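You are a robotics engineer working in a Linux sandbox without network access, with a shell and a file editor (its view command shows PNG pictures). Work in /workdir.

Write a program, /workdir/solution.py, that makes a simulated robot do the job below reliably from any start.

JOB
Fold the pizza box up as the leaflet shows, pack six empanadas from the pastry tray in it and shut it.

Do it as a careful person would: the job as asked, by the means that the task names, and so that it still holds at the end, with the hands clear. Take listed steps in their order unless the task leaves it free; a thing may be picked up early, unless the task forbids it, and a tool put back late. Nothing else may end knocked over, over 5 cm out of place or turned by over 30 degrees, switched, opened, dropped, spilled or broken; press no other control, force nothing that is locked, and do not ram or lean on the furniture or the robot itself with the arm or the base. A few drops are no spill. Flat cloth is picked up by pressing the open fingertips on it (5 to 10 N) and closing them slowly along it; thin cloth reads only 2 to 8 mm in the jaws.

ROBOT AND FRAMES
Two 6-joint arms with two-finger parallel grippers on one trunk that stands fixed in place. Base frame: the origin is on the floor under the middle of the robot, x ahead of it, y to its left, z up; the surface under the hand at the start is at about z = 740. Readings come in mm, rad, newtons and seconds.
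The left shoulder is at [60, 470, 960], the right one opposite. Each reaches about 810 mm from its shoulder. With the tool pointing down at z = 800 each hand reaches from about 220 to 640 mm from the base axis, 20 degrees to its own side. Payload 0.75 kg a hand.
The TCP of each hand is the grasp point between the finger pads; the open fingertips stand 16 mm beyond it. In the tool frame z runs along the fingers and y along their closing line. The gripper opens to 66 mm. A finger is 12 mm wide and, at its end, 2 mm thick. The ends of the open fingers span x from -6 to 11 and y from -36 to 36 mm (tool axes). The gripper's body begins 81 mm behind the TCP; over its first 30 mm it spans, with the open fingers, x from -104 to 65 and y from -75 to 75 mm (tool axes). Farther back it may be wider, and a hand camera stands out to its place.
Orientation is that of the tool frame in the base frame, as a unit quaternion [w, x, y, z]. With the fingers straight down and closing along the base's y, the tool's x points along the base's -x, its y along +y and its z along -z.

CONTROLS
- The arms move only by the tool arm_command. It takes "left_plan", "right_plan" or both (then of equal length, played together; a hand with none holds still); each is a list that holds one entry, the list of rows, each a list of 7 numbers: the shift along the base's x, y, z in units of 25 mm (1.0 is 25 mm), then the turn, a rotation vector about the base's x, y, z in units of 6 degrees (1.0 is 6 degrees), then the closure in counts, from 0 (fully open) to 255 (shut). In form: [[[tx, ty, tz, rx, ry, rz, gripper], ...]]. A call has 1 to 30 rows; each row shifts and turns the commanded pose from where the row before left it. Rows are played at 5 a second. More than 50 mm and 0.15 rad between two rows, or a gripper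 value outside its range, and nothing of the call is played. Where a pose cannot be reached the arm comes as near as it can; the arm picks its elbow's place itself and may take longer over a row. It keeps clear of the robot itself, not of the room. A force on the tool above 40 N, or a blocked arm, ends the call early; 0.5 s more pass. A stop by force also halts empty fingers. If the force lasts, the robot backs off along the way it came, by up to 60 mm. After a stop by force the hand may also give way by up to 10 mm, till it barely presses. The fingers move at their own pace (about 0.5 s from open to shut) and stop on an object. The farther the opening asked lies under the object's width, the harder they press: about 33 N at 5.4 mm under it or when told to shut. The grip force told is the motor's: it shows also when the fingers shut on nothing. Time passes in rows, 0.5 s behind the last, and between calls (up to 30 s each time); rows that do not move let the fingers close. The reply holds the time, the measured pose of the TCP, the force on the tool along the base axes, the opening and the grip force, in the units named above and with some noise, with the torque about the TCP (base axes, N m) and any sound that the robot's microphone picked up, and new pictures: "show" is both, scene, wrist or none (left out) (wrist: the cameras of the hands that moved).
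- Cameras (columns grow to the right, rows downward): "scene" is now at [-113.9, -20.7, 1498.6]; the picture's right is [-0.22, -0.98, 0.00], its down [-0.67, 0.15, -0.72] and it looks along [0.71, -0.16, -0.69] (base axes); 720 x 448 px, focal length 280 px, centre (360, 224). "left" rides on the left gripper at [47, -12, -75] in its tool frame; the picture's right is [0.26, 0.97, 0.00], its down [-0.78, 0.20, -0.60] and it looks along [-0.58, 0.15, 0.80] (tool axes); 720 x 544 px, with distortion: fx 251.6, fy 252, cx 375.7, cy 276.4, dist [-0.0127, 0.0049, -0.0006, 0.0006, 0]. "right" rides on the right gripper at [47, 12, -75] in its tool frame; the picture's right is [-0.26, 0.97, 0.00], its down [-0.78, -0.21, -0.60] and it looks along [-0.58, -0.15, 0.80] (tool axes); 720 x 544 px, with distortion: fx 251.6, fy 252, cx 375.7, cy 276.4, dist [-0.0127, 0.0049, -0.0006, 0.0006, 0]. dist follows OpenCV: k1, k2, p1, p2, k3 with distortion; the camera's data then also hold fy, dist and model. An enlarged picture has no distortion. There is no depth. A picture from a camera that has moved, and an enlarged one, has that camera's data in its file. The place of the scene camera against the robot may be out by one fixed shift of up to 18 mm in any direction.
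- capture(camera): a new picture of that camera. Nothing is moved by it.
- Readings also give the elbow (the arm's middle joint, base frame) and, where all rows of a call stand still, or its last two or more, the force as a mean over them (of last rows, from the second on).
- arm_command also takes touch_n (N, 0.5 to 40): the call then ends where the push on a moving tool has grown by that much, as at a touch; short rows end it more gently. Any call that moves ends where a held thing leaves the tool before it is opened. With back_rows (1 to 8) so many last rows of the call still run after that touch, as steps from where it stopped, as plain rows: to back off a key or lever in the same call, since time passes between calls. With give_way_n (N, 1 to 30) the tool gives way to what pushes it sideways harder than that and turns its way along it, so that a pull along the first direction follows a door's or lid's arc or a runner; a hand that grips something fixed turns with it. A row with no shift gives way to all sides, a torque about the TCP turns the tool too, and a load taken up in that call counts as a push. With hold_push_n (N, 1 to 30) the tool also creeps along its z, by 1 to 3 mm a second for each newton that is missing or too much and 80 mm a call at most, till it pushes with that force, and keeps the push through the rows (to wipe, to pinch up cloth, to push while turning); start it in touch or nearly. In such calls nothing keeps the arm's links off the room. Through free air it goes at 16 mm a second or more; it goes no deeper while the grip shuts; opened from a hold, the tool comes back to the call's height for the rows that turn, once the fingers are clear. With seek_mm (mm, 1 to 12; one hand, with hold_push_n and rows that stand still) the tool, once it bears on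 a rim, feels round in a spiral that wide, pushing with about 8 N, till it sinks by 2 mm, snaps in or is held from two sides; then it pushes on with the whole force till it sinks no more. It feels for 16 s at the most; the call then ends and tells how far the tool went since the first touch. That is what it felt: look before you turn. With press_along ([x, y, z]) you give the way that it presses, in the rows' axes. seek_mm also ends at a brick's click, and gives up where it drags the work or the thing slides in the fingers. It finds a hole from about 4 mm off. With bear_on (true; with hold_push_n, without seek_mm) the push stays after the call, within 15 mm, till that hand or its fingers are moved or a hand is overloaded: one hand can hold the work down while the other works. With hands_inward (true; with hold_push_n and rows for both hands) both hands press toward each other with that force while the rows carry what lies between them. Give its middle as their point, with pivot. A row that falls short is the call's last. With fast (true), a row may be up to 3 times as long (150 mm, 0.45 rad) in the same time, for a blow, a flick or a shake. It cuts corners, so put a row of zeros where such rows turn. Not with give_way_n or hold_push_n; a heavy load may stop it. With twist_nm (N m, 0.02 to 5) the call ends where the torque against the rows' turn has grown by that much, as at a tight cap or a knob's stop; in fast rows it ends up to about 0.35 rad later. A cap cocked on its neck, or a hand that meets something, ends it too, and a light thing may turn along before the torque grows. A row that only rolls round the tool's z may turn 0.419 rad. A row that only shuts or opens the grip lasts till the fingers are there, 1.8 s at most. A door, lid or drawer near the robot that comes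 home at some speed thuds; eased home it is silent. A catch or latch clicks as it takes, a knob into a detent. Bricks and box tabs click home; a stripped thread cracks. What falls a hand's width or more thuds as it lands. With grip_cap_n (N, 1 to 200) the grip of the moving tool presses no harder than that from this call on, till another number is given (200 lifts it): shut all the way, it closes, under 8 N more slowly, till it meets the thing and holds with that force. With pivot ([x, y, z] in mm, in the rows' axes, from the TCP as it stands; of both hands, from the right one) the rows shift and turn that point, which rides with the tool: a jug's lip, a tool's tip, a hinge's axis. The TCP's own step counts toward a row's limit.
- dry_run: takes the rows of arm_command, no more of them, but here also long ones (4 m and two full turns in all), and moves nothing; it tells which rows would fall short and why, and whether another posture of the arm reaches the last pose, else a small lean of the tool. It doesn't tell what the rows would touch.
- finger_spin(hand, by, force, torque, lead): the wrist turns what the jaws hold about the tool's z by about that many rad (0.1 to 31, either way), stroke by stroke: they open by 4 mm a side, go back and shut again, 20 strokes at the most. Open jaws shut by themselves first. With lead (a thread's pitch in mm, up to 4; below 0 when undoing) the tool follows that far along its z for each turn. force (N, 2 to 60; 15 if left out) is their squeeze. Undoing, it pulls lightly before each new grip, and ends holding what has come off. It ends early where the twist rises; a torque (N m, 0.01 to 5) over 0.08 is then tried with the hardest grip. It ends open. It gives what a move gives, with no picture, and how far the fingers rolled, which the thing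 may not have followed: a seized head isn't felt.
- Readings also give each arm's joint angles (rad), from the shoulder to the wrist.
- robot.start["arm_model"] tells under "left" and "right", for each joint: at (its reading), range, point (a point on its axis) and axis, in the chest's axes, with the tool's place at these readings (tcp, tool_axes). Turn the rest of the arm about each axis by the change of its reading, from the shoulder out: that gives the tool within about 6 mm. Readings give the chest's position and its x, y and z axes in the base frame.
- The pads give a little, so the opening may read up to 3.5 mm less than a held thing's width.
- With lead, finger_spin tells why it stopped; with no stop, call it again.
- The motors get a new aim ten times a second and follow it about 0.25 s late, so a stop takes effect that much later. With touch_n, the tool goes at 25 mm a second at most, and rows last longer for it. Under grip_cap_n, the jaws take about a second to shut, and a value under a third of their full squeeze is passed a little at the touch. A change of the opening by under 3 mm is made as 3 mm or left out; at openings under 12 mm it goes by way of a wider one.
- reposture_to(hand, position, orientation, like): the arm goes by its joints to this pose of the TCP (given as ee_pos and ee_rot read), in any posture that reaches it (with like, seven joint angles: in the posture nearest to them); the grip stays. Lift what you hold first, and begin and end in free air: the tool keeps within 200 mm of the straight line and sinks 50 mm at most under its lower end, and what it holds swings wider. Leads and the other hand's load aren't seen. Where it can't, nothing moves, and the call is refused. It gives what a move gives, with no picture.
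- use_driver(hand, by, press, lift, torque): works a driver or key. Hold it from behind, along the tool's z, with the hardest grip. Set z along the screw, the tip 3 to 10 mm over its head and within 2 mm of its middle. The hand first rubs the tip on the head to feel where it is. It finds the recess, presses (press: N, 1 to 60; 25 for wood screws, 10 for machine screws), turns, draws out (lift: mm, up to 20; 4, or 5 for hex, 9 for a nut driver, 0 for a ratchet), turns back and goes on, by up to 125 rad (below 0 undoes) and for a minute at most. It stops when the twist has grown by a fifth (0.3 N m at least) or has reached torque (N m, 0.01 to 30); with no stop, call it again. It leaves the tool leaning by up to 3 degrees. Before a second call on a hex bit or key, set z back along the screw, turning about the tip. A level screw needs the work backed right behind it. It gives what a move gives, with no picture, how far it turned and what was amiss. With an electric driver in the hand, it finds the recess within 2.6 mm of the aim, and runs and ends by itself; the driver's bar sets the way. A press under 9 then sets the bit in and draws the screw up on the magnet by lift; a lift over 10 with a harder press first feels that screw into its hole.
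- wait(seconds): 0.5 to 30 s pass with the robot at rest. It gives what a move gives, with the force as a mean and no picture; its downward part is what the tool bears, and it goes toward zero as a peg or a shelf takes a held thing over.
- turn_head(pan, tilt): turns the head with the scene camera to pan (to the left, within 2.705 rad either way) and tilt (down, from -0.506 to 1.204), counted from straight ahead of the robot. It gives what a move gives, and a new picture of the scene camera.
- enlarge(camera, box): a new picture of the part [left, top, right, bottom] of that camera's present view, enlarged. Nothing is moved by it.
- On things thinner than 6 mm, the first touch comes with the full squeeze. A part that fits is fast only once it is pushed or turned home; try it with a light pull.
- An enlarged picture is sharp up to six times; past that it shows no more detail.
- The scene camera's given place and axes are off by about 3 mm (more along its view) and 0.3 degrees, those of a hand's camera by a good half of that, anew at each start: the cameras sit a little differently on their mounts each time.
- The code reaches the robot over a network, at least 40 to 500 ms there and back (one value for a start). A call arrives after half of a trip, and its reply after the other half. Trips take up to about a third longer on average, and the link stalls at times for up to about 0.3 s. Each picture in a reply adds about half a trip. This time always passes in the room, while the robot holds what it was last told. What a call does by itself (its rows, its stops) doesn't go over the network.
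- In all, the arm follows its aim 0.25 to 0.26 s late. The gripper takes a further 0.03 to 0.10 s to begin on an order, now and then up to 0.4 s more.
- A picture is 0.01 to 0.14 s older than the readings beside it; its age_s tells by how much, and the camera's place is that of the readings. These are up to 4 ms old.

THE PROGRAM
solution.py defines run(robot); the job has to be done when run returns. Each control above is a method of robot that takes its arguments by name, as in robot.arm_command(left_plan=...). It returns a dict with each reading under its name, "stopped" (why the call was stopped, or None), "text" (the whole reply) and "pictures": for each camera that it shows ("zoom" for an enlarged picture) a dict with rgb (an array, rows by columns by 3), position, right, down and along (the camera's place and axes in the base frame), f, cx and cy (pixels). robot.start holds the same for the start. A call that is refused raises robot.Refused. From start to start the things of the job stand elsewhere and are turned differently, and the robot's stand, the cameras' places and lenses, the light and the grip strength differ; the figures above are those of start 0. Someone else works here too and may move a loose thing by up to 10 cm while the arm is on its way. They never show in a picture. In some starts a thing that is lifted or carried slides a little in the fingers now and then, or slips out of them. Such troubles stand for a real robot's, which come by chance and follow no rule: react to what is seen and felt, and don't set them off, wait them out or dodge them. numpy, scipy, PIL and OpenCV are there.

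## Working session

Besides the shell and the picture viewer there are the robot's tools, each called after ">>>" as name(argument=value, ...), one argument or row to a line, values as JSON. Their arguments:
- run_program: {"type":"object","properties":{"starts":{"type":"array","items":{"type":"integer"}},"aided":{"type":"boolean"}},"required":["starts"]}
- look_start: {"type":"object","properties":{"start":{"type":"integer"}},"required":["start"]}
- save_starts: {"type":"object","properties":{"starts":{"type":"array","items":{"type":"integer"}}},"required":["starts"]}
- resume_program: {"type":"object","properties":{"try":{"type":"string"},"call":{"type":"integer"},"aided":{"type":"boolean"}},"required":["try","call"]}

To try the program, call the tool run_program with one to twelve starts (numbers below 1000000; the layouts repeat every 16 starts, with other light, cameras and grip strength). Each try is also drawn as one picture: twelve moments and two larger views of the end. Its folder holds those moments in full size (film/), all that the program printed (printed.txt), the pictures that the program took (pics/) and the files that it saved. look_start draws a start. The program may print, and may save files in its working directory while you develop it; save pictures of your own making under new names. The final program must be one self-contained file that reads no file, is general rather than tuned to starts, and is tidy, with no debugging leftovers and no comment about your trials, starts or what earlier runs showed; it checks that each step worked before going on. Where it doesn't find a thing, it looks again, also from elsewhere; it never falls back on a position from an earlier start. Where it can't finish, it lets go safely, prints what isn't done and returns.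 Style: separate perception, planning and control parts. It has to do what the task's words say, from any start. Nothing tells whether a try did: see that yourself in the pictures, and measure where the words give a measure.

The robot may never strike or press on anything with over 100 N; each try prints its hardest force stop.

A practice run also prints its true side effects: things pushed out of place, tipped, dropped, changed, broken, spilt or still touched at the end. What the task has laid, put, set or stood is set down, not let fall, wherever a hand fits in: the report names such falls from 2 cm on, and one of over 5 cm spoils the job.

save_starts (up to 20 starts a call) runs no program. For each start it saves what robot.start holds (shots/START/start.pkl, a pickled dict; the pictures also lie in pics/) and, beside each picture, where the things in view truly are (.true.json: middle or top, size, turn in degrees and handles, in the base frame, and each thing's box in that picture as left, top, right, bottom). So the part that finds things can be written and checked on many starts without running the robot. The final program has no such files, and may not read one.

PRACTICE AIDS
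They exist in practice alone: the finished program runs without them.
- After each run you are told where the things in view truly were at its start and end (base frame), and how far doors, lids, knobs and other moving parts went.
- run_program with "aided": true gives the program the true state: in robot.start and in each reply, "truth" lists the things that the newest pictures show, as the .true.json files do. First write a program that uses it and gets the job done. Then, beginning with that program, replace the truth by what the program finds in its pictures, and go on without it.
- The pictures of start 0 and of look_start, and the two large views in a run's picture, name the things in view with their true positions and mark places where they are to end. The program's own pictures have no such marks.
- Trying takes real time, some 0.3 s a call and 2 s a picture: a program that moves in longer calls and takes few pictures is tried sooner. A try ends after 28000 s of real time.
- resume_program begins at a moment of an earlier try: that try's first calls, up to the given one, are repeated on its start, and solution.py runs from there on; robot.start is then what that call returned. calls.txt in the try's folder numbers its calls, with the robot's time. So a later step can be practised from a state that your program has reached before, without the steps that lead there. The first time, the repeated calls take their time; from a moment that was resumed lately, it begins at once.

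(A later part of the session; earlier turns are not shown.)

```bash
cd /workdir; ls; wc -l src/*.py; cat dev/build.sh; cat dev/wrap.py
```

```text
__pycache__
dev
pics
runs
shots
solution.py
src
start0
v
   75 src/10_geometry.py
  124 src/20_box.py
  220 src/30_view.py
   77 src/40_things.py
   66 src/45_eyes.py
  309 src/50_arm.py
  297 src/60_plan.py
  510 src/70_job.py
 1678 total
#!/bin/bash
# build.sh final | build.sh dev [last] [resume]
cd /workdir; cat src/[0-9]*.py > /tmp/sol.py
if [ "$1" = final ]; then cp /tmp/sol.py solution.py; else
( cat /tmp/sol.py; cat dev/wrap.py; echo "LAST=${2:-8}; RESUME='$3'"; [ -n "$4" ] && cat $4 ) > solution.py; fi
python3 -m py_compile solution.py


# ---------------- dev wrapper ----------------
import pickle, sys, types, builtins, traceback, time as _time, os
_m=types.ModuleType('sol'); _m.__dict__.update(globals()); sys.modules['sol']=_m
for _c in list(globals().values()):
    if isinstance(_c,type) and _c.__module__==Job.__module__ and _c is not Job: _c.__module__='sol'
_out=open('out.txt','w')
def print(*a,**k): builtins.print(*a,**k,file=_out,flush=True)
np.set_printoptions(precision=1,suppress=True,linewidth=200)
_NAME={'left':'far','right':'near'}
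def _name(n):
    n=n.replace('pizza box ','').replace('lid wing','wing').replace('lid flap','flap')
    return ' '.join(_NAME.get(w,w) for w in n.split())
_PIV={'pizza box':(0,0),'back wall':(0,-111.6),'front wall':(0,111.6),'far side':(126.5,0),'near side':(-126.5,0)}
def _truepose(T):
    a=[];b=[]
    for t in T:
        n=_name(t['name'])
        if n in _PIV: a.append(_PIV[n]); b.append(t.get('pivot',t['centre'])[:2])
    if len(a)<3: return None
    a=np.array(a,float);b=np.array(b,float);a0,b0=a.mean(0),b.mean(0);H=(a-a0).T@(b-b0); y=np.degrees(np.arctan2(H[0,1]-H[1,0],H[0,0]+H[1,1]))
    return np.r_[b0-rz(y)[:2,:2]@a0,y]
_ab=lambda n:''.join(w[0] for w in n.split())
class D: T={}; log=[]; n=0; job=None; pics=[]; E=[]; last=[]
_call=Link.call
def call(self,name,**k):
    r=_call(self,name,**k); D.n+=1
    T=r.get('truth',[]); D.T.update({_name(t['name']):t['now'] for t in T if 'now' in t}); p=_truepose(T)
    if p is not None: D.T['pose']=p
    if name=='enlarge' or r['pictures']: D.last=T
    D.log.append((name,k,{a:b for a,b in r.items() if a!='pictures'},{a:{x:y for x,y in b.items() if x!='rgb'} for a,b in r['pictures'].items()}))
    if r.get('stopped'):
        s=r['stopped']; f=sys._getframe(); st=[]
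        while f: st.append(f); f=f.f_back
        where=[f"{f.f_code.co_name}:{f.f_lineno}" for f in st if 'Job' in f.f_code.co_qualname][:1]
        print(f'   stop#{D.n}','held' if 'held thing' in s else s.split('(')[1][:62],*where)
    for l in r['text'].split('\n'):
        if 'out of reach' in l or 'heard' in l: print(f'   !!#{D.n}',l.replace('out of reach, approached as far as the arm can','OOR')[:130])
    return r
Link.call=call
_track=track
def track(box,scene,wrist,doubt,folds):
    t=_time.time(); b,seen=_track(box,scene,wrist,doubt,folds); names=list({n:0 for a in folds for n in a})
    e=(np.array([b[k] for k in PLACE])-D.T['pose']) if 'pose' in D.T else ''
    s=' '.join(f"{_ab(n)}={b[n]:.0f}/{D.T.get(n,np.nan):.0f}" for n in names)
    w=f"w{agreement(b,seen):.2f} {seen.position-wrist.position}" if wrist else ''
    print(f"  look#{D.n} {b['x']:.0f},{b['y']:.0f},{b['yaw']:.0f} e{e} s{agreement(b,scene):.2f}",w,s)
    D.pics.append((D.n,dict(box.state),dict(b.state),D.job.camera.error.copy(),wrist and (wrist.position,wrist.axes),dict(D.T)))
    return b,seen
def _wrapm(name,after=None):
    f=getattr(Job,name)
    def g(self,*a,**k):
        r=f(self,*a,**k); after(self,a,r); return r
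    setattr(Job,name,g)
def _all(job):
    if 'truth' not in job.link.robot.start: return ''
    r=job.link.call('capture',camera='scene'); return ' '.join(f"{_ab(n)}={v:.0f}" for n,v in sorted(D.T.items()) if n!='pose' and abs(v)>.9)+f" {D.T.get('pose')}"
_insist=Job.insist
def insist(self,attempt,tries,trouble):
    def a(c):
        try: return attempt(c)
        except Blocked as e: print('  BLOCKED',e,[f'{f.name}:{f.lineno}' for f in traceback.extract_tb(e.__traceback__)][1:4]); raise
    return _insist(self,a,tries,trouble)
Job.insist=insist
_wrapm('stroke',lambda s,a,r:print(f'  stroke {a[0].panel} aim {a[1]} sq {a[2]} full {r}'))
_wrapm('look_at_tray',lambda s,a,r:print('  tray',s.tray.mean(0),s.tray[:,1].min().round(),'room',s.room))
_wrapm('calibrate',lambda s,a,r:print('  cal',a[0].hand,len(a[0].model.samples),np.degrees(a[0].model.values[:12]),a[0].model.values[12:]))
_wrapm('raise_front',lambda s,a,r:print('  raised',_all(s)))
_wrapm('push_inner_wall',lambda s,a,r:print('  pushed',_all(s)))
_wrapm('bring_lid_over',lambda s,a,r:print('  over',_all(s)))
_wrapm('tuck_and_press',lambda s,a,r:print('  tucked',_all(s)))
_wrapm('grip',lambda s,a,r:print('  grip',a[0].hand,a[0].gap,r,'lean',np.degrees(np.arcsin(a[1].axes[:2,2]))))
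def _emps(job):
    if 'truth' not in job.link.robot.start: return ''
    T=job.link.call('capture',camera='scene')['truth']; p=D.T['pose']; b=Box(*p)
    return [(*b.local(np.array(t['centre'])).round().astype(int).tolist(),int(wrap(t['yaw']-p[2],180)),t['tilt']) for t in T if t['name']=='empanada' and b.local(np.array(t['centre']))[1]<125],[t['centre'][:2] for t in T if 'tray' in t['name']]
_wrapm('carry',lambda s,a,r:print('  carry',a[0].hand,a[1].centre,r,_emps(s)))
_find=find_empanadas
def find_empanadas(view,centre,half):
    E=_find(view,centre,half); T=[t for t in D.last if t['name']=='empanada']
    if half==120:
        e=[e for e in E if norm(e.centre-centre)<35]
        if e and T: t=min(T,key=lambda t:norm(t['centre'][:2]-e[0].centre)); print('  hover err',e[0].centre-t['centre'][:2],round(wrap(e[0].yaw-t['yaw'],180)),'scene err',centre-t['centre'][:2])
        else: print('  hover',len(e))
    return E
def _save(job,i):
    rob=job.link.robot; rd=job.link.readings; job.link.robot=job.link.readings=None
    pickle.dump((job.__dict__,D.T),open(f'ck{i}.pkl','wb')); job.link.robot=rob; job.link.readings=rd
def run(robot):
    job=Job(robot); first=0; D.job=job
    if RESUME:
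        job.__dict__,D.T=pickle.load(open(RESUME,'rb')); job.link.robot=robot; job.link.readings=robot.start; first=int(RESUME[-5])+1
    steps=job.steps(); t0=_time.time()
    try:
        for i,(name,step) in list(enumerate(steps))[first:LAST+1]:
            print('==',name); step(); job.link.wait(.5); _save(job,i); n=D.n
            print(f'CK{i} call {n} t {job.link.readings["time_s"]:.0f} real {_time.time()-t0:.0f}',_all(job))
        print('DONE',_emps(job))
    except (Failure,robot.Refused) as e:
        print('FAILED',repr(e),[f'{f.name}:{f.lineno}' for f in traceback.extract_tb(e.__traceback__)][1:],_all(job)); job.let_go()
    except Exception: print(traceback.format_exc())
    pickle.dump(D.log,open('log.pkl','wb')); pickle.dump(D.pics,open('looks.pkl','wb'))
```

```bash
cd /workdir; cat src/0*.py src/10_geometry.py src/20_box.py src/30_view.py
```

```text
"""Folds a pizza box from its flat blank, packs six empanadas in it and shuts it.

Parts: geometry, box model, perception, arm control, planning, job.
Lengths are in mm, forces in N, and angles in degrees unless they are joint angles.
"""
import copy
import itertools
import re
from collections import namedtuple
from contextlib import suppress
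from functools import partial

import cv2
import numpy as np
from scipy.ndimage import binary_fill_holes, map_coordinates
from scipy.spatial.transform import Rotation

TABLE = 740.0
UP = np.array([0.0, 0.0, 1.0])
DOWN = np.diag([-1.0, 1.0, -1.0])       # fingers down, closing along y
norm = np.linalg.norm


class Failure(Exception):
    """A step of the job could not be done."""


class Blocked(Failure):
    """A hand met something or could not reach its pose."""


# =============================================================================
# Geometry
# =============================================================================

def cos(angle):
    return np.cos(np.radians(angle))


def sin(angle):
    return np.sin(np.radians(angle))


def rx(angle):
    c, s = cos(angle), sin(angle)
    return np.array([[1, 0, 0], [0, c, -s], [0, s, c]])


def ry(angle):
    c, s = cos(angle), sin(angle)
    return np.array([[c, 0, s], [0, 1, 0], [-s, 0, c]])


def rz(angle):
    c, s = cos(angle), sin(angle)
    return np.array([[c, -s, 0], [s, c, 0], [0, 0, 1]])


def rotvec(matrix):
    return Rotation.from_matrix(matrix).as_rotvec()


def rotation(vector):
    return cv2.Rodrigues(np.asarray(vector, float))[0]


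def wrap(angle, period=360.0):
    return (angle + period / 2) % period - period / 2


def swing(angle):
    """Direction, as (inward, up), of a panel that has been folded up by this angle."""
    return np.array([-cos(angle), sin(angle)])


# =============================================================================
# Box model
#
# Box frame: origin under the middle of the base, +Y toward the front wall,
# +X toward the far side. Panels are given as they lie in the flat blank.
# =============================================================================

CARD = 3.0
SIDE_X, EAR_Y, WALL_Y, WING_X = 126.5, 108.2, 111.6, 122.0
WALL, TOP, INNER, LID, SIDE, WING, FLAP = 49.3, 6.6, 47.0, 213.1, 49.5, 40.3, 41.2
TOP_Y = WALL_Y + WALL
INNER_Y = TOP_Y + TOP
FLAP_Y = -(WALL_Y + WALL + LID)


class Panel:
    """A stiff piece of card, hinged to its parent, with points along its outline."""

    def __init__(self, parent, hinge, out, outline, creases):
        self.parent = parent
        self.hinge = np.array([*hinge, CARD / 2])
        self.out = np.array([*out, 0.0])
        self.axis = np.cross(self.out, UP)
        self.outline = np.array(outline, float)
        self.length = float(((self.outline - hinge) @ out).max())
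        ends = np.roll(self.outline, -1, axis=0)
        sense = np.sign(cv2.contourArea(self.outline.astype(np.float32), True))
        points, normals, cut = [], [], []
        for i, (a, b) in enumerate(zip(self.outline, ends)):
            size = norm(b - a)
            for t in np.linspace(2.5, size - 2.5, int(size / 6) + 1) / size if size > 9 else []:
                points.append(a + t * (b - a))
                normals.append(sense * np.array([b[1] - a[1], a[0] - b[0]]) / size)
                cut.append(i not in creases)
        self.points, self.normals = np.reshape(points, (-1, 2)), np.reshape(normals, (-1, 2))
        self.cut = np.array(cut, bool)
        hull = cv2.convexHull(self.outline.astype(np.float32))[:, 0].astype(float)
        sides = np.roll(hull, -1, axis=0) - hull
        self.bounds = np.c_[sides[:, 1], -sides[:, 0]] / norm(sides, axis=1)[:, None]
        self.limits = np.sum(self.bounds * hull, axis=1)


def make_panels():
    def mirrored(half):
        return half + [(-x, y) for x, y in reversed(half)]

    panels = {"base": Panel(None, (0, 0), (1, 0),
                            mirrored([(SIDE_X, -WALL_Y), (SIDE_X, WALL_Y)]), range(4))}
    for name, s in (("far", 1), ("near", -1)):
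        panels[name + " side"] = Panel(
            "base", (s * SIDE_X, 0), (s, 0),
            [(s * SIDE_X, -EAR_Y), (s * 176, -EAR_Y), (s * 176, EAR_Y), (s * SIDE_X, EAR_Y)],
            (0, 2, 3))
        for end, e, tip, shoulder in (("front", 1, 167.9, 147.7), ("back", -1, 163.2, 144.4)):
            outline = [(130.5, EAR_Y), (130.5, tip), (164.2, tip), (174.1, shoulder), (174.1, EAR_Y)]
            panels[f"{name} {end} ear"] = Panel(name + " side", (s * SIDE_X, e * EAR_Y), (0, e),
                                                [(s * x, e * y) for x, y in outline], (4,))
    panels["front wall"] = Panel("base", (0, WALL_Y), (0, 1),
                                 mirrored([(128.7, WALL_Y), (128.7, TOP_Y)]), (1, 3))
    panels["wall top"] = Panel("front wall", (0, TOP_Y), (0, 1),
                               mirrored([(124.4, TOP_Y), (124.4, INNER_Y)]), (1, 3))
    panels["inner wall"] = Panel(
        "wall top", (0, INNER_Y), (0, 1),
        mirrored([(124.4, INNER_Y), (121.7, 214.3), (88, 214.3), (86, 217.4), (57, 217.4),
                  (55, 214.5)]), (11,))
    panels["back wall"] = Panel("base", (0, -WALL_Y), (0, -1),
                                mirrored([(127.6, -WALL_Y), (127.6, -TOP_Y)]), (1, 3))
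    panels["lid"] = Panel("back wall", (0, -TOP_Y), (0, -1),
                          mirrored([(WING_X, -TOP_Y), (WING_X, FLAP_Y)]), range(4))
    for name, s in (("far", 1), ("near", -1)):
        outline = [(WING_X, -166.4), (132, -173), (147, -185.5), (162.3, -210), (162.3, -353),
                   (WING_X, -367.9)]
        panels[name + " wing"] = Panel("lid", (s * WING_X, 0), (s, 0),
                                       [(s * x, y) for x, y in outline], (5,))
    panels["flap"] = Panel("lid", (0, FLAP_Y), (0, -1),
                           mirrored([(116.5, FLAP_Y), (105, FLAP_Y - FLAP)]), (3,))
    return panels


PANELS = make_panels()


class Box:
    """Where the box stands (x, y, yaw) and how far each of its creases is folded."""

    def __init__(self, x, y, yaw):
        self.state = {"x": x, "y": y, "yaw": yaw, **dict.fromkeys(PANELS, 0.0)}

    def __getitem__(self, name):
        return self.state[name]

    def changed(self, values):
        box = copy.copy(self)
        box.state = {**self.state, **values}
        return box

    @property
    def origin(self):
        return np.array([self["x"], self["y"], TABLE])

    @property
    def axes(self):
        return rz(self["yaw"])

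    def at(self, x, y, z):
        return self.origin + self.axes @ [x, y, z]

    def local(self, point):
        return (point - self.origin) @ self.axes

    def frames(self):
        """For each panel, the turn and shift that take it from the flat blank to its place."""
        frames = {None: (self.axes, self.origin)}
        for name, panel in PANELS.items():
            turn, shift = frames[panel.parent]
            fold = rotation(panel.axis * np.radians(self[name]))
            frames[name] = (turn @ fold, shift + turn @ (panel.hinge - fold @ panel.hinge))
        return [frames[name] for name in PANELS]

    def outlines(self):
        return [np.c_[panel.outline, np.full(len(panel.outline), CARD / 2)] @ turn.T + shift
                for panel, (turn, shift) in zip(PANELS.values(), self.frames())]


# =============================================================================
# Perception
# =============================================================================

PLATE_SHADOW = 240.0    # the robot's own plate hides the table nearer than this from its head
STEP = 0.16             # least fall in tone across the card's edge


class View:
    """A picture with its camera. Its tone is high on white card, low on wood and cut edges."""

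    def __init__(self, picture, fixed=False):
        self.fixed = fixed
        self.position = np.array(picture["position"], float)
        self.axes = np.array([picture[name] for name in ("right", "down", "along")], float).T
        self.focal = np.array([picture["f"], picture.get("fy", picture["f"])], float)
        self.centre = np.array([picture["cx"], picture["cy"]], float)
        self.dist = np.array(picture.get("dist", np.zeros(5)), float)
        rgb = cv2.GaussianBlur(picture["rgb"].astype(np.float32), (0, 0), 0.6)
        red, blue = np.log(rgb[..., 0] + 8), np.log(rgb[..., 2] + 8)
        self.chroma = blue - red
        self.tone = blue - 0.6 * red
        self.bright = rgb.max(axis=2) / np.percentile(rgb.max(axis=2), 92)
        square = np.ones((7, 7), np.uint8)
        dark = cv2.morphologyEx((self.bright < 0.36).astype(np.uint8), cv2.MORPH_OPEN, square)
        self.hidden = cv2.dilate(dark, square)

    def moved(self, error):
        """The same picture, from a camera shifted by error[:3] and turned by error[3:]."""
        view = copy.copy(self)
        view.position = self.position + error[:3]
        view.axes = rotation(np.radians(error[3:])) @ self.axes
        return view

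    def project(self, points):
        local = (points - self.position) @ self.axes
        x, y = np.moveaxis(local[..., :2] / np.maximum(local[..., 2:], 1e-3), -1, 0)
        k1, k2, p1, p2, _ = self.dist
        r2 = np.minimum(x * x + y * y, 5.0)
        gain = 1 + k1 * r2 + k2 * r2 * r2
        return self.centre + self.focal * np.stack(
            [x * gain + 2 * p1 * x * y + p2 * (r2 + 2 * x * x),
             y * gain + 2 * p2 * x * y + p1 * (r2 + 2 * y * y)], axis=-1)

    def onto(self, points, z):
        """Where the lines of sight through these points meet the level z."""
        rays = points - self.position
        return self.position + rays * (z - self.position[2]) / np.minimum(rays[..., 2:], -1e-3)

    def shows(self, points):
        """Which points lie in the picture, clear of the robot's dark parts."""
        clear = self.sample(self.hidden, self.project(points), 1, 0) == 0
        clear &= (points - self.position) @ self.axes[:, 2] > 30
        return clear & (self.onto(points, TABLE)[..., 0] > PLATE_SHADOW) if self.fixed else clear

    def sample(self, image, pixels, outside=0.0, order=1):
        return map_coordinates(image, [pixels[..., 1], pixels[..., 0]], order=order, cval=outside)


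def outward(mapping, points, along, out):
    """Outward normals of edges in a plane image of them, and how that image scales across them."""
    spot = mapping(points)
    tangent = mapping(points + 0.5 * along) - spot
    normal = np.c_[tangent[:, 1], -tangent[:, 0]] / (norm(tangent, axis=1)[:, None] + 1e-9)
    scale = 2 * np.sum((mapping(points + 0.5 * out) - spot) * normal, axis=1)
    return normal * np.sign(scale)[:, None], abs(scale) + 1e-9


def table_grid(centre, half, pitch, z):
    """Level grid of points; rows run along y and columns along x."""
    steps = pitch * np.arange(-int(half / pitch), int(half / pitch) + 1)
    x, y = np.meshgrid(centre[0] + steps, centre[1] + steps)
    return np.stack([x, y, np.full(x.shape, z)], axis=-1)


class Edges:
    """Those points of the box's outline at which a view should show a white face ending."""

    def __init__(self, box, view, clear=2.5):
        frames = box.frames()
        panel, flat, out, cut, slant = [], [], [], [], []
        for i, (p, (turn, shift)) in enumerate(zip(PANELS.values(), frames)):
            eye = (view.position - shift) @ turn
            points = np.c_[p.points, np.full(len(p.points), CARD * (eye[2] > CARD / 2))]
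            rays = eye - points
            size = norm(rays, axis=1)
            band = CARD * np.sum(rays[:, :2] * p.normals, axis=1) / size ** 2 * view.focal[0]
            panel += [i] * len(points)
            flat.append(points)
            out.append(p.normals @ turn[:, :2].T)
            cut.append(p.cut & (band > 1.2))
            slant.append(abs(rays[:, 2]) / size)
        self.view, self.panel, self.flat = view, np.array(panel), np.vstack(flat)
        points, out = self.points(box), np.vstack(out)
        along = np.cross(out, np.array([turn[:, 2] for turn, _ in frames])[self.panel])
        pixels = view.project(points)
        normal, scale = outward(view.project, points, along, out)
        beyond = points + out * np.minimum(clear / scale, 25)[:, None]
        keep = (self.cover(points, frames, view, 1.0) > 0.985) & (np.concatenate(slant) > 0.15)
        keep &= np.concatenate(cut) | np.isinf(self.cover(beyond, frames, view, 0.0))
        keep &= (points - view.position) @ view.axes[:, 2] > 30
        self.unmasked = points[keep], along[keep], out[keep]
        keep &= view.shows(points)
        self.panel, self.flat = self.panel[keep], self.flat[keep]
        self.pixels, self.normal = pixels[keep], normal[keep]

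    def cover(self, points, frames, view, margin):
        """Share of the way from the camera to each point at which another panel is met."""
        nearest = np.full(len(points), np.inf)
        for i, (p, (turn, shift)) in enumerate(zip(PANELS.values(), frames)):
            eye, rays = (view.position - shift) @ turn, (points - view.position) @ turn
            share = (CARD / 2 - eye[2]) / np.where(rays[:, 2] == 0, 1e-9, rays[:, 2])
            spot = eye[:2] + share[:, None] * rays[:, :2]
            met = (spot @ p.bounds.T < p.limits + margin).all(axis=1) & (share > 0)
            nearest = np.where(met & (self.panel != i), np.minimum(nearest, share), nearest)
        return nearest

    def points(self, box):
        turns, shifts = (np.array(part)[self.panel] for part in zip(*box.frames()))
        return np.einsum("nij,nj->ni", turns, self.flat) + shifts

    def search(self, reach):
        """Offset and strength of the best fall in tone within reach, along each normal."""
        offsets = np.arange(-reach - 1.5, reach + 1.6, 0.5)
        line = self.pixels[:, None] + offsets[:, None] * self.normal[:, None]
        tone = self.view.sample(self.view.tone, line)
        fall = tone[:, :-4] - tone[:, 4:]
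        fall[self.view.sample(self.view.hidden, line, 1, 0)[:, 2:-2] > 0] = 0
        offsets = offsets[2:-2]
        best = 1 + np.argmax((fall * (1 - 0.4 * (offsets / (reach + 1)) ** 2))[:, 1:-1], axis=1)
        before, peak, after = (fall[np.arange(len(best)), best + k] for k in (-1, 0, 1))
        fine = 0.25 * (before - after) / np.minimum(before - 2 * peak + after, -1e-6)
        return offsets[best] + np.clip(fine, -0.5, 0.5), peak * (peak >= np.maximum(before, after))

    def support(self, reach=1.5):
        """For each point, from 0 to 1, how well the picture shows an edge there."""
        return np.clip(self.search(reach)[1] / STEP - 0.5, 0, 1)


def fit(box, views, names, slack, reaches=(12, 6, 3, 2)):
    """Fits the named values of the box, and the views' cameras, to the edges in the pictures.

    slack holds, for each view, None or how far its camera may be out (mm, degrees).
    """
    loose = [i for i, s in enumerate(slack) if s]
    spread = np.hstack([[30.0] * len(names), *(np.repeat(slack[i], 3) for i in loose)])
    start = np.array([box[name] for name in names])

    def unpack(x):
        errors = dict(zip(loose, x[len(names):].reshape(-1, 6)))
        return (box.changed(dict(zip(names, start + x[:len(names)]))),
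                [view.moved(errors[i]) if i in errors else view for i, view in enumerate(views)])

    x = np.zeros(len(spread))
    for reach in reaches:
        trial, cameras = unpack(x)
        edges = [Edges(trial, view, max(2.5, reach / 2)) for view in cameras]
        found = [e.search(reach) for e in edges]

        def misfit(x):
            trial, cameras = unpack(x)
            return np.concatenate([
                (np.sum((view.project(e.points(trial)) - e.pixels) * e.normal, axis=1) - offset)
                [strength > STEP] for view, e, (offset, strength) in zip(cameras, edges, found)])

        error = misfit(x)
        slope = np.stack([(misfit(x + 0.01 * unit) - error) / 0.01 for unit in np.eye(len(x))], 1)
        step = np.zeros(len(x))
        for width in np.geomspace(reach, max(0.5, reach / 5), 5):
            weight = 0.2 / (1 + ((error + slope @ step) / width) ** 2) / max(0.5, reach / 5) ** 2
            step = -np.linalg.solve(slope.T @ (weight[:, None] * slope) + np.diag(spread ** -2),
                                    slope.T @ (weight * error) + x / spread ** 2)
        x = x + step
    return unpack(x)




def slide(box, view, radius, turn, pitch=4.0):
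    """The box, slid and turned over the table to where its outline best meets the view's edges."""
    level, size = TABLE + CARD, 480.0
    grid = table_grid(box.origin, size + radius, pitch, level)
    tone = view.sample(view.tone, view.project(grid))
    valid = cv2.erode(view.shows(grid).astype(np.uint8), np.ones((3, 3), np.uint8))
    fall = -np.dstack(np.gradient(tone)[::-1]) * valid[..., None]
    fall = cv2.GaussianBlur(fall / (norm(fall, axis=2, keepdims=True) + STEP), (0, 0), 1.2)
    cells = int(size / pitch)
    best = (-np.inf, box)
    for change in np.arange(-turn, turn + 0.1, 2.0):
        trial = box.changed({"yaw": wrap(box["yaw"] + change)})
        points, along, out = Edges(trial, view).unmasked
        normal, _ = outward(lambda p: view.onto(p, level)[:, :2], points, along, out)
        cell = np.round((view.onto(points, level) - box.origin)[:, :2] / pitch).astype(int)
        inside = (abs(cell) <= cells).all(axis=1)
        stencil = np.zeros((2 * cells + 1, 2 * cells + 1, 2), np.float32)
        np.add.at(stencil, tuple((cell[inside] + cells).T[::-1]), normal[inside])
        match = cv2.matchTemplate(fall.astype(np.float32), stencil, cv2.TM_CCORR)
        row, column = np.unravel_index(np.argmax(match), match.shape)
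        if match[row, column] > best[0]:
            x, y, _ = grid[row + cells, column + cells]
            best = (match[row, column], trial.changed({"x": x, "y": y}))
    return best[1]


def evidence(box, views, reach=2.5):
    """Edge points that the views bear out, less a share of those that they should and do not."""
    return sum(np.sum(Edges(box, view).support(reach) - 0.35) for view in views)


def likeliest(box, views, choices):
    """The box with that one of the choices of values which the views bear out best."""
    return max((box.changed(values) for values in choices), key=lambda b: evidence(b, views))


def agreement(box, view):
    """Share of the box's edges in sight that the view shows; 0 where too few are in sight."""
    support = Edges(box, view).support()
    return support.mean() if len(support) >= 25 else 0.0

cat: 'src/0*.py': No such file or directory
```

```bash
cd /workdir; cat src/40_things.py src/45_eyes.py src/50_arm.py
```

```text
WARM = -0.24            # chroma under which a pixel is wood or pastry, not card, tray or robot

Empanada = namedtuple("Empanada", "centre yaw floor", defaults=(TABLE + 4,))


def patches(mask, grid, trim):
    """Outlines (x, y) of the patches of a mask over a table grid, less parts thinner than trim."""
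    pitch = grid[0, 1, 0] - grid[0, 0, 0]
    disc = cv2.getStructuringElement(cv2.MORPH_ELLIPSE, (int(trim / pitch) | 1,) * 2)
    mask = cv2.morphologyEx(mask.astype(np.uint8), cv2.MORPH_OPEN, disc)
    outlines, links = cv2.findContours(mask, cv2.RETR_CCOMP, cv2.CHAIN_APPROX_NONE)
    return [(grid[0, 0, :2] + pitch * outline[:, 0]).astype(np.float32)
            for i, outline in enumerate(outlines) if links[0, i, 3] < 0]


def find_empanadas(view, centre, half):
    """Empanadas in a square of the table, whether they lie on the tray, on card or on wood."""
    grid = table_grid(centre, half, 1.5, TABLE + 14)
    pixels = view.project(grid)
    chroma = view.sample(view.chroma, pixels)
    lit = view.sample(view.bright, pixels) > 0.25
    found = []
    for limit in (WARM, -0.45, -0.6, -0.7, -0.8):
        mask = binary_fill_holes((chroma < limit) & lit) if limit < WARM else (chroma < limit) & lit
        for outline in patches(mask, grid, 13):
            hull = cv2.convexHull(outline)
            m = cv2.moments(hull)
            if not 1700 < m["m00"] < 6000 or cv2.contourArea(outline) < 0.8 * m["m00"]:
                continue
            yaw = np.degrees(np.arctan2(2 * m["mu11"], m["mu20"] - m["mu02"])) / 2
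            axes = rz(yaw)[:2, :2]
            low, high = (outline @ axes).min(axis=0), (outline @ axes).max(axis=0)
            length, width = high - low
            middle = axes @ (low + high) / 2
            deep = np.percentile(view.sample(view.chroma, view.project(
                np.c_[0.75 * outline + 0.25 * middle, np.full(len(outline), TABLE + 14)])), 25)
            if (72 < length < 118 and 26 < width < min(68, length / 1.4) and deep < -0.62
                    and all(norm(middle - other.centre) > 30 for other in found)):
                found.append(Empanada(middle, float(yaw)))
    return found


def find_tray(view):
    """Outline (x, y) of the dark, oblong patch with the most empanadas on it, or None."""
    grid = table_grid((480, 100), 450, 3.0, TABLE + 8)
    pixels = view.project(grid)
    dark = (view.sample(view.bright, pixels, 1) < 0.55) & (view.sample(view.chroma, pixels) > WARM)
    dark &= grid[..., 0] > PLATE_SHADOW
    empanadas = find_empanadas(view, (480, 100), 450)
    best = (0, None)
    for outline in patches(dark, grid, 4):
        corners = cv2.boxPoints(cv2.minAreaRect(outline))
        count = sum(cv2.pointPolygonTest(corners, tuple(e.centre), False) > 0 for e in empanadas)
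        if 30000 < cv2.contourArea(corners) < 85000 and count > best[0]:
            best = (count, corners)
    return best[1]


def find_room(view, box):
    """How far from the robot the table is free of white things such as the leaflet's stand."""
    grid = table_grid((700, -280), 330, 3.0, TABLE)
    pixels = view.project(grid)
    white = (view.sample(view.bright, pixels) > 0.6) & (view.sample(view.chroma, pixels) > WARM)
    white = white.astype(np.uint8)
    for outline in box.outlines():
        cells = np.round((view.onto(outline, TABLE) - grid[0, 0])[:, :2] / 3.0).astype(np.int32)
        cv2.polylines(cv2.fillPoly(white, [cells], 0), [cells], True, 0, 5)
    return min([outline[:, 0].min() for outline in patches(white, grid, 15)
                if cv2.contourArea(outline) > 2500], default=np.inf)


def warm_share(view, centre, axes, half):
    """Share of a small level oblong in which the view shows pastry against card."""
    spots = np.array(list(itertools.product(*(np.linspace(-h, h, 7) for h in half), [0])))
    return np.mean(view.sample(view.chroma, view.project(centre + spots @ axes.T)) < WARM)


PLACE = ["x", "y", "yaw"]
TRAY_SIDE = np.array([[x, y, TABLE] for x in (230, 680) for y in (-170, 400)])
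FAR_SIDE_OF_TABLE = np.array([[x, y, TABLE] for x in (450, 900) for y in (-620, 60)])


class SceneCamera:
    """The head's camera, with what has been found out about where it really is."""

    def __init__(self, link):
        self.link, self.error, self.whole = link, np.zeros(6), None

    def turn(self, pan, tilt):
        self.whole = View(self.link.call("turn_head", pan=pan, tilt=tilt)["pictures"]["scene"], True)
        return self.whole.moved(self.error)

    def enlarge(self, points, margin):
        """A new, enlarged picture of these points with a margin of table around them."""
        around = np.vstack([points + [x, y, 0] for x in (-margin, margin) for y in (-margin, margin)])
        pixels = self.whole.moved(self.error).project(around)
        size = np.array(self.whole.tone.shape[::-1])
        extent = size * np.clip((np.ptp(pixels, axis=0) / size).max(), 1 / 6, 1)
        corner = np.clip((pixels.min(axis=0) + pixels.max(axis=0) - extent) / 2, 0, size - extent)
        box = np.r_[corner, corner + extent].astype(int).tolist()
        picture = self.link.call("enlarge", camera="scene", box=box)["pictures"]["zoom"]
        return View(picture, True).moved(self.error)

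    def show(self, box):
        return self.enlarge(np.vstack(box.outlines()), 45)

    def calibrate(self, box):
        """Takes the camera's height and tilt from the known size of the blank."""
        view = self.show(box)
        box, (seen,) = fit(box, [view], PLACE, [(10, 0.3)], (10, 5, 3, 2, 2))
        self.error += np.r_[seen.position - view.position,
                            np.degrees(rotvec(seen.axes @ view.axes.T))]
        return box


def align(box, view, doubt):
    """A hand's view, with its camera put where the box's edges show it to be."""
    if doubt > 1.5:
        seen = slide(box, view, 48, 8, pitch=3.0)
        turn = np.array([0, 0, box["yaw"] - seen["yaw"]])
        place = box.origin + rz(turn[2]) @ (view.position - seen.origin)
        view = view.moved(np.r_[place - view.position, turn])
    reaches = (24, 16, 8, 4) if doubt > 1.5 else (12, 6, 3)
    return fit(box, [view], [], [(2.5 * doubt, 0.6 * doubt)], reaches)[1][0]


def track(box, scene, wrist, doubt, folds):
    """The box as the views show it now, and the hand's view (if any) with its camera put right.

    folds is a list of dicts; each gives the angles to be tried together for one or two creases.
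    """
    box = fit(slide(box, scene, 120, 30), [scene], PLACE, [None], (8, 4, 2))[0]
    views = [scene] + ([align(box, wrist, doubt)] if wrist else [])
    for angles in folds:
        box = likeliest(box, views, [dict(zip(angles, values))
                                     for values in itertools.product(*angles.values())])
    if wrist and doubt <= 1.5:
        views[1] = align(box, wrist, doubt)
    names = PLACE + list({name: 0 for angles in folds for name in angles})
    box, views = fit(box, views, names, [None, (2.0 * doubt, 0.5 * doubt)][:len(views)], (4, 2, 2))
    return box, views[1] if wrist else None


# =============================================================================
# Arm control
# =============================================================================

SIDES = {"left": -1, "right": 1}
OPEN, TIP = 66.0, 16.0
LINKS = np.array([[0, 0, 0], [0, 0, 0], [59.55, 0, 300], [0, 0, 300], [0, 0, 0], [0, 0, 199.7]])
ROLLS = (True, False, False, True, False, True)
LOWEST = np.array([-3.01, -1.77, 0.08, -3.01, 0.0, -3.01])
HIGHEST = np.array([3.01, 1.18, 3.06, 3.01, 2.15, 3.01])
FRICTION = np.radians([0.17, 0.3, 0.42, 0.16, 0.2, 0.2])     # by which the joints trail
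LOADED_FRICTION = np.radians([0, 0.75, 0, 0, 0, 0])
SAG = np.radians([0, 1.15, 0.35, 0.35, 0.25, 0])
STIFFNESS = np.array([180.0, 205, 230, 70, 120, 30])          # N m / rad

Pose = namedtuple("Pose", "point axes gap wrench", defaults=(np.zeros(6),))


def tip_pose(tip, axes, gap, force=(0, 0, 0), finger=0, asked=None):
    """The pose that has a fingertip (finger +1 or -1; 0: between them) push at a point."""
    lever = axes @ [0, finger * gap / 2, TIP]
    return Pose(tip - lever, axes, gap if asked is None else asked,
                np.r_[force, np.cross(lever, force) / 1000])


def shifted(pose, shift, gap=None):
    return Pose(pose.point + shift, pose.axes, pose.gap if gap is None else gap)


def shoulder(hand):
    return np.array([60.0, -470.0 * SIDES[hand], 960.0])


def forward(hand, joints):
    """TCP, tool axes, Jacobian and the share of the arm's weight that each joint bears."""
    point, axes, places, spins = shoulder(hand), np.eye(3), [], []
    for angle, link, roll in zip(np.degrees(joints), LINKS, ROLLS):
        point = point + axes @ link
        places.append(point)
        spins.append(SIDES[hand] * axes[:, 2] if roll else axes[:, 1])
        axes = axes @ (rz(SIDES[hand] * angle) if roll else ry(angle))
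    places, spins = np.array(places), np.array(spins)
    weight = np.zeros(6)
    for centre, count, mass in (((places[1] + places[2]) / 2, 2, 0.8),
                                ((places[2] + places[3]) / 2, 3, 0.6),
                                (places[3], 3, 0.4), (places[3] + 100 * axes[:, 2], 6, 0.8)):
        lever = centre - places[:count]
        weight[:count] += mass * (spins[:count, 1] * lever[:, 0] - spins[:count, 0] * lever[:, 1])
    jacobian = np.vstack([np.cross(spins, point - places).T, spins.T])
    return point, axes, jacobian, weight / [1, 700, 450, 60, 60, 30]


def inverse(hand, point, axes):
    """The joint angles that bring the TCP to a pose with elbow up and wrist bent down, or None."""
    wrist = point - LINKS[5, 2] * axes[:, 2] - shoulder(hand)
    upper, lower, offset = norm(LINKS[2]), LINKS[3, 2], np.arctan2(LINKS[2, 0], LINKS[2, 2])
    cosine = (wrist @ wrist - upper ** 2 - lower ** 2) / (2 * upper * lower)
    if abs(cosine) > 1:
        return None
    bend, heading = np.arccos(cosine), np.arctan2(wrist[1], wrist[0])
    pitch = (np.arctan2(norm(wrist[:2]), wrist[2])
             - np.arctan2(lower * np.sin(bend), upper + lower * np.cos(bend)))
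    rest = (rz(np.degrees(heading)) @ ry(np.degrees(pitch + bend))).T @ axes
    side = SIDES[hand]
    joints = np.array([side * heading, pitch - offset, bend + offset,
                       side * np.arctan2(rest[1, 2], rest[0, 2]),
                       np.arccos(np.clip(rest[2, 2], -1, 1)),
                       side * np.arctan2(rest[2, 1], -rest[2, 0])])
    return joints if (joints > LOWEST).all() and (joints < HIGHEST).all() else None


class Calibration:
    """What a hand's readings are out by, as learnt from the places that its camera saw from."""

    SPREAD = np.r_[np.radians([1, 1, 1, 3, 3, 3]),              # zero points of the joints
                   np.radians([0.1, 0.3, 1, 0.3, 0.3, 0.1]),    # their give under the arm's weight
                   12, 12, 4,                                   # place of the shoulder
                   1.5, 1.5, 2.5]                               # place of the camera on the hand

    def __init__(self, hand):
        self.hand, self.samples = hand, []
        self.values, self.nearby = np.zeros(len(self.SPREAD)), np.zeros(3)

    @property
    def base(self):
        return self.values[12:15]

    @property
    def mount(self):
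        return self.values[15:]

    def offsets(self, weight):
        return self.values[:6] + self.values[6:12] * weight

    def true(self, joints):
        point, axes, _, _ = forward(self.hand, joints + self.offsets(forward(self.hand, joints)[3]))
        return point + self.base + self.nearby, axes

    def solve(self, pose):
        """The readings at which the hand truly has a pose, or None."""
        joints = inverse(self.hand, pose.point - self.base - self.nearby, pose.axes)
        return None if joints is None else joints - self.offsets(forward(self.hand, joints)[3])

    def add(self, joints, point, axes):
        self.samples.append((joints, forward(self.hand, joints)[3], point, axes))
        scale = np.array([1, 1, 1, 200, 200, 200]) / 0.7
        for width in (np.inf, 10, 4):
            normal, right = np.diag(self.SPREAD ** -2), -self.values / self.SPREAD ** 2
            for joints, weight, point, axes in self.samples:
                tcp, tool, jacobian, _ = forward(self.hand, joints + self.offsets(weight))
                miss = np.r_[point - tcp - self.base - tool @ self.mount, rotvec(axes @ tool.T)]
                slope = scale[:, None] * np.c_[jacobian, jacobian * weight, np.eye(6, 3),
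                                               np.eye(6, 3) @ tool]
                trust = 1 / (1 + (norm(scale * miss) / width) ** 2)
                normal += trust * slope.T @ slope
                right += trust * slope.T @ (scale * miss)
            self.values = self.values + np.linalg.solve(normal, right)
        self.nearby = 0.7 * np.clip(miss[:3], -3, 3)

    def shift(self, shift):
        self.values[12:15] += shift
        self.samples = [(q, weight, point + shift, axes) for q, weight, point, axes in self.samples]


class Link:
    """The robot, with its newest readings and the number of clicks that it has heard."""

    def __init__(self, robot):
        self.robot, self.readings, self.clicks = robot, robot.start, 0

    def call(self, name, **arguments):
        reply = getattr(self.robot, name)(**arguments)
        if "right_ee_pos" in reply:
            self.readings = reply
        self.clicks += sum(line.count("click") for line in reply["text"].splitlines()
                           if "heard" in line)
        return reply

    def wait(self, seconds):
        self.call("wait", seconds=seconds)


class Arm:
    """Moves a soft arm to true poses, allowing for its sag, its friction and the push asked for."""

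    def __init__(self, link, hand):
        self.link, self.hand, self.model = link, hand, Calibration(hand)
        self.heading, self.fell_short = np.zeros(6), False
        self.restart(OPEN)
        self.command = forward(hand, self.joints - SAG * forward(hand, self.joints)[3])[:2]

    def restart(self, gap):
        """Takes up from the measured pose, as the robot does after a stop."""
        self.command, self.joints = self.read_pose(), self.read_joints()
        self.goal = Pose(*self.model.true(self.joints), gap)
        self.bias, self.load = (np.zeros(3), np.eye(3)), np.zeros(6)

    def read(self, name):
        return np.array(self.link.readings[f"{self.hand}_{name}"], float)

    def read_pose(self):
        return self.read("ee_pos"), Rotation.from_quat(np.roll(self.read("ee_rot"), -1)).as_matrix()

    def read_joints(self):
        joints = np.delete(self.read("joint angles"), 2)
        point, _, jacobian, _ = forward(self.hand, joints)
        slope = jacobian[:3]
        return joints + np.linalg.solve(slope.T @ slope + 1e4 * np.eye(6),
                                        slope.T @ (self.read("ee_pos") - point))

    @property
    def gap(self):
        return float(self.read("finger_gap"))

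    @property
    def pose(self):
        return Pose(*self.model.true(self.read_joints()), self.gap)

    def fingertip(self, finger=0):
        point, axes, gap, _ = self.pose
        return point + axes @ [0, finger * gap / 2, TIP]

    def view(self):
        """A new picture from the hand's camera, placed where the camera truly is."""
        view = View(self.link.call("capture", camera=self.hand)["pictures"][self.hand])
        (read_point, read_axes), (point, axes, _, _) = self.read_pose(), self.pose
        turn = axes @ read_axes.T
        view.position = point + axes @ self.model.mount + turn @ (view.position - read_point)
        view.axes = turn @ view.axes
        return view

    def calibrate(self, supposed, seen):
        """Learns from a view of this hand that turned out to be taken from another place."""
        point, axes, _, _ = self.pose
        turn = seen.axes @ supposed.axes.T
        point = seen.position + turn @ (point + axes @ self.model.mount - supposed.position)
        self.model.add(self.read_joints(), point, turn @ axes)
        self.goal = Pose(*self.model.true(self.joints), *self.goal[2:])

    def solve(self, pose):
        joints = self.model.solve(pose)
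        if joints is None:
            raise Blocked(f"the {self.hand} hand cannot reach {pose.point.round()}")
        return joints

    def rows(self, joints, gap, wrench=np.zeros(6)):
        """Rows that take the command on to where the joints come to rest at these readings."""
        _, _, jacobian, weight = forward(self.hand, joints)
        load = jacobian.T @ (wrench / [1000, 1000, 1000, 1, 1, 1]) / STIFFNESS
        change = joints + load - self.joints - self.load
        self.heading = np.clip(self.heading + change / np.radians(0.08), -1, 1)
        self.joints, self.load = joints, load
        lag = FRICTION + LOADED_FRICTION * abs(weight - load * STIFFNESS / 7.3)
        point, axes, _, _ = forward(self.hand, joints + lag * self.heading - SAG * weight + load)
        point, axes = point - self.bias[0], axes @ self.bias[1].T
        shift, turn = point - self.command[0], np.degrees(rotvec(axes @ self.command[1].T))
        self.command = point, axes
        count = int(max(norm(shift) / 48, norm(turn) / 8.4)) + 1
        closure = np.clip(255 * (1 - gap / OPEN), 0, 255)
        return [np.r_[shift / 25 / count, turn / 6 / count, closure].tolist()] * count

    def play(self, steps, hold, options):
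        """Plays (joints, pose) steps. Gives how many were made and why it stopped, if it did."""
        rows, made = [], []
        for i, (joints, pose) in enumerate(steps):
            rows += self.rows(joints, pose.gap, pose.wrench)
            made += [i] * (len(rows) - len(made))
            self.goal = pose
        rows += [[0.0] * 6 + rows[-1][6:]] * hold
        made += [len(steps) - 1] * hold
        for first in range(0, len(rows), 30):
            reply = self.link.call("arm_command", **options,
                                   **{f"{self.hand}_plan": [rows[first:first + 30]]})
            if reply["stopped"]:
                row = re.search(r"row (\d+)", reply["stopped"])
                index = made[min(first + int(row[1]) - 1 if row else first, len(made) - 1)]
                self.restart(steps[index][1].gap)
                return index, reply["stopped"]
        self.fell_short = "out of reach" in reply["text"]
        return len(steps), None

    def line(self, poses, step, turn):
        """Steps along straight lines through the poses."""
        steps, start = [], self.goal
        for pose in poses:
            shift, spin = pose.point - start.point, rotvec(pose.axes @ start.axes.T)
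            wrench = pose.wrench - start.wrench
            count = max(1, norm(shift) / step, np.degrees(norm(spin)) / turn, norm(wrench[:3]) / 8)
            for t in np.linspace(0, 1, int(np.ceil(count)) + 1)[1:]:
                between = Pose(start.point + t * shift, rotation(t * spin) @ start.axes,
                               start.gap + t * (pose.gap - start.gap), start.wrench + t * wrench)
                steps.append((self.solve(between), between))
            start = pose
        return steps

    def attempt(self, *poses, step=25, turn=6, hold=1, **options):
        """Goes through the poses until anything stops the hand. Tells whether it came through."""
        return self.play(self.line(poses, step, turn), hold, options)[1] is None

    def follow(self, steps, hold, options):
        for _ in range(5):
            made, stop = self.play(steps, hold, options)
            if stop is None:
                return
            if "held thing" not in stop:
                break
            steps = steps[made:]
        raise Blocked(f"the {self.hand} hand was stopped")

    def push(self, *poses, step=25, turn=6, hold=1, **options):
        """Goes through the poses in touch with the work, whether or not it stays in the grip."""
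        self.follow(self.line(poses, step, turn), hold, options)

    def move(self, *poses, **options):
        """Goes through the poses in free air, and notes what the arm then is off by."""
        self.push(*poses, **options)
        self.note_bias()

    def note_bias(self):
        if not self.fell_short:
            point, axes, _, _ = forward(self.hand, self.read_joints())
            wanted_point, wanted_axes, _, _ = forward(self.hand, self.joints)
            self.nudge(wanted_point - point, wanted_axes.T @ axes)

    def nudge(self, shift, turn=np.eye(3)):
        self.bias = (self.bias[0] - shift, turn @ self.bias[1])

    def travel(self, pose, hold=1):
        """Goes to a pose by the joints, through free air, and no lower than the way's ends."""
        start, end = self.joints, self.solve(pose)
        floor = min(self.goal.point[2], pose.point[2])
        count = int(max(abs(end - start) @ [18, 18, 14, 3, 5, 0], abs(end - start).sum() * 5,
                        abs(end - start).max() * 8)) + 1
        steps = []
        for t in np.linspace(0, 1, count + 1)[1:]:
            joints = start + t * (end - start)
            slope = forward(self.hand, joints)[2][:3, :3]
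            lack = max(0, floor - self.model.true(joints)[0][2])
            joints[:3] += np.linalg.solve(slope.T @ slope + 900 * np.eye(3), slope[2] * lack)
            steps.append((joints, Pose(*self.model.true(joints), pose.gap)))
        self.follow(steps, hold, {})
        self.note_bias()

    def rise(self, height, gap=None):
        """Goes straight up till the TCP is at least this high over the table."""
        lift = max(0, TABLE + height - self.goal.point[2])
        self.move(shifted(self.goal, lift * UP, gap), grip_cap_n=200)
```

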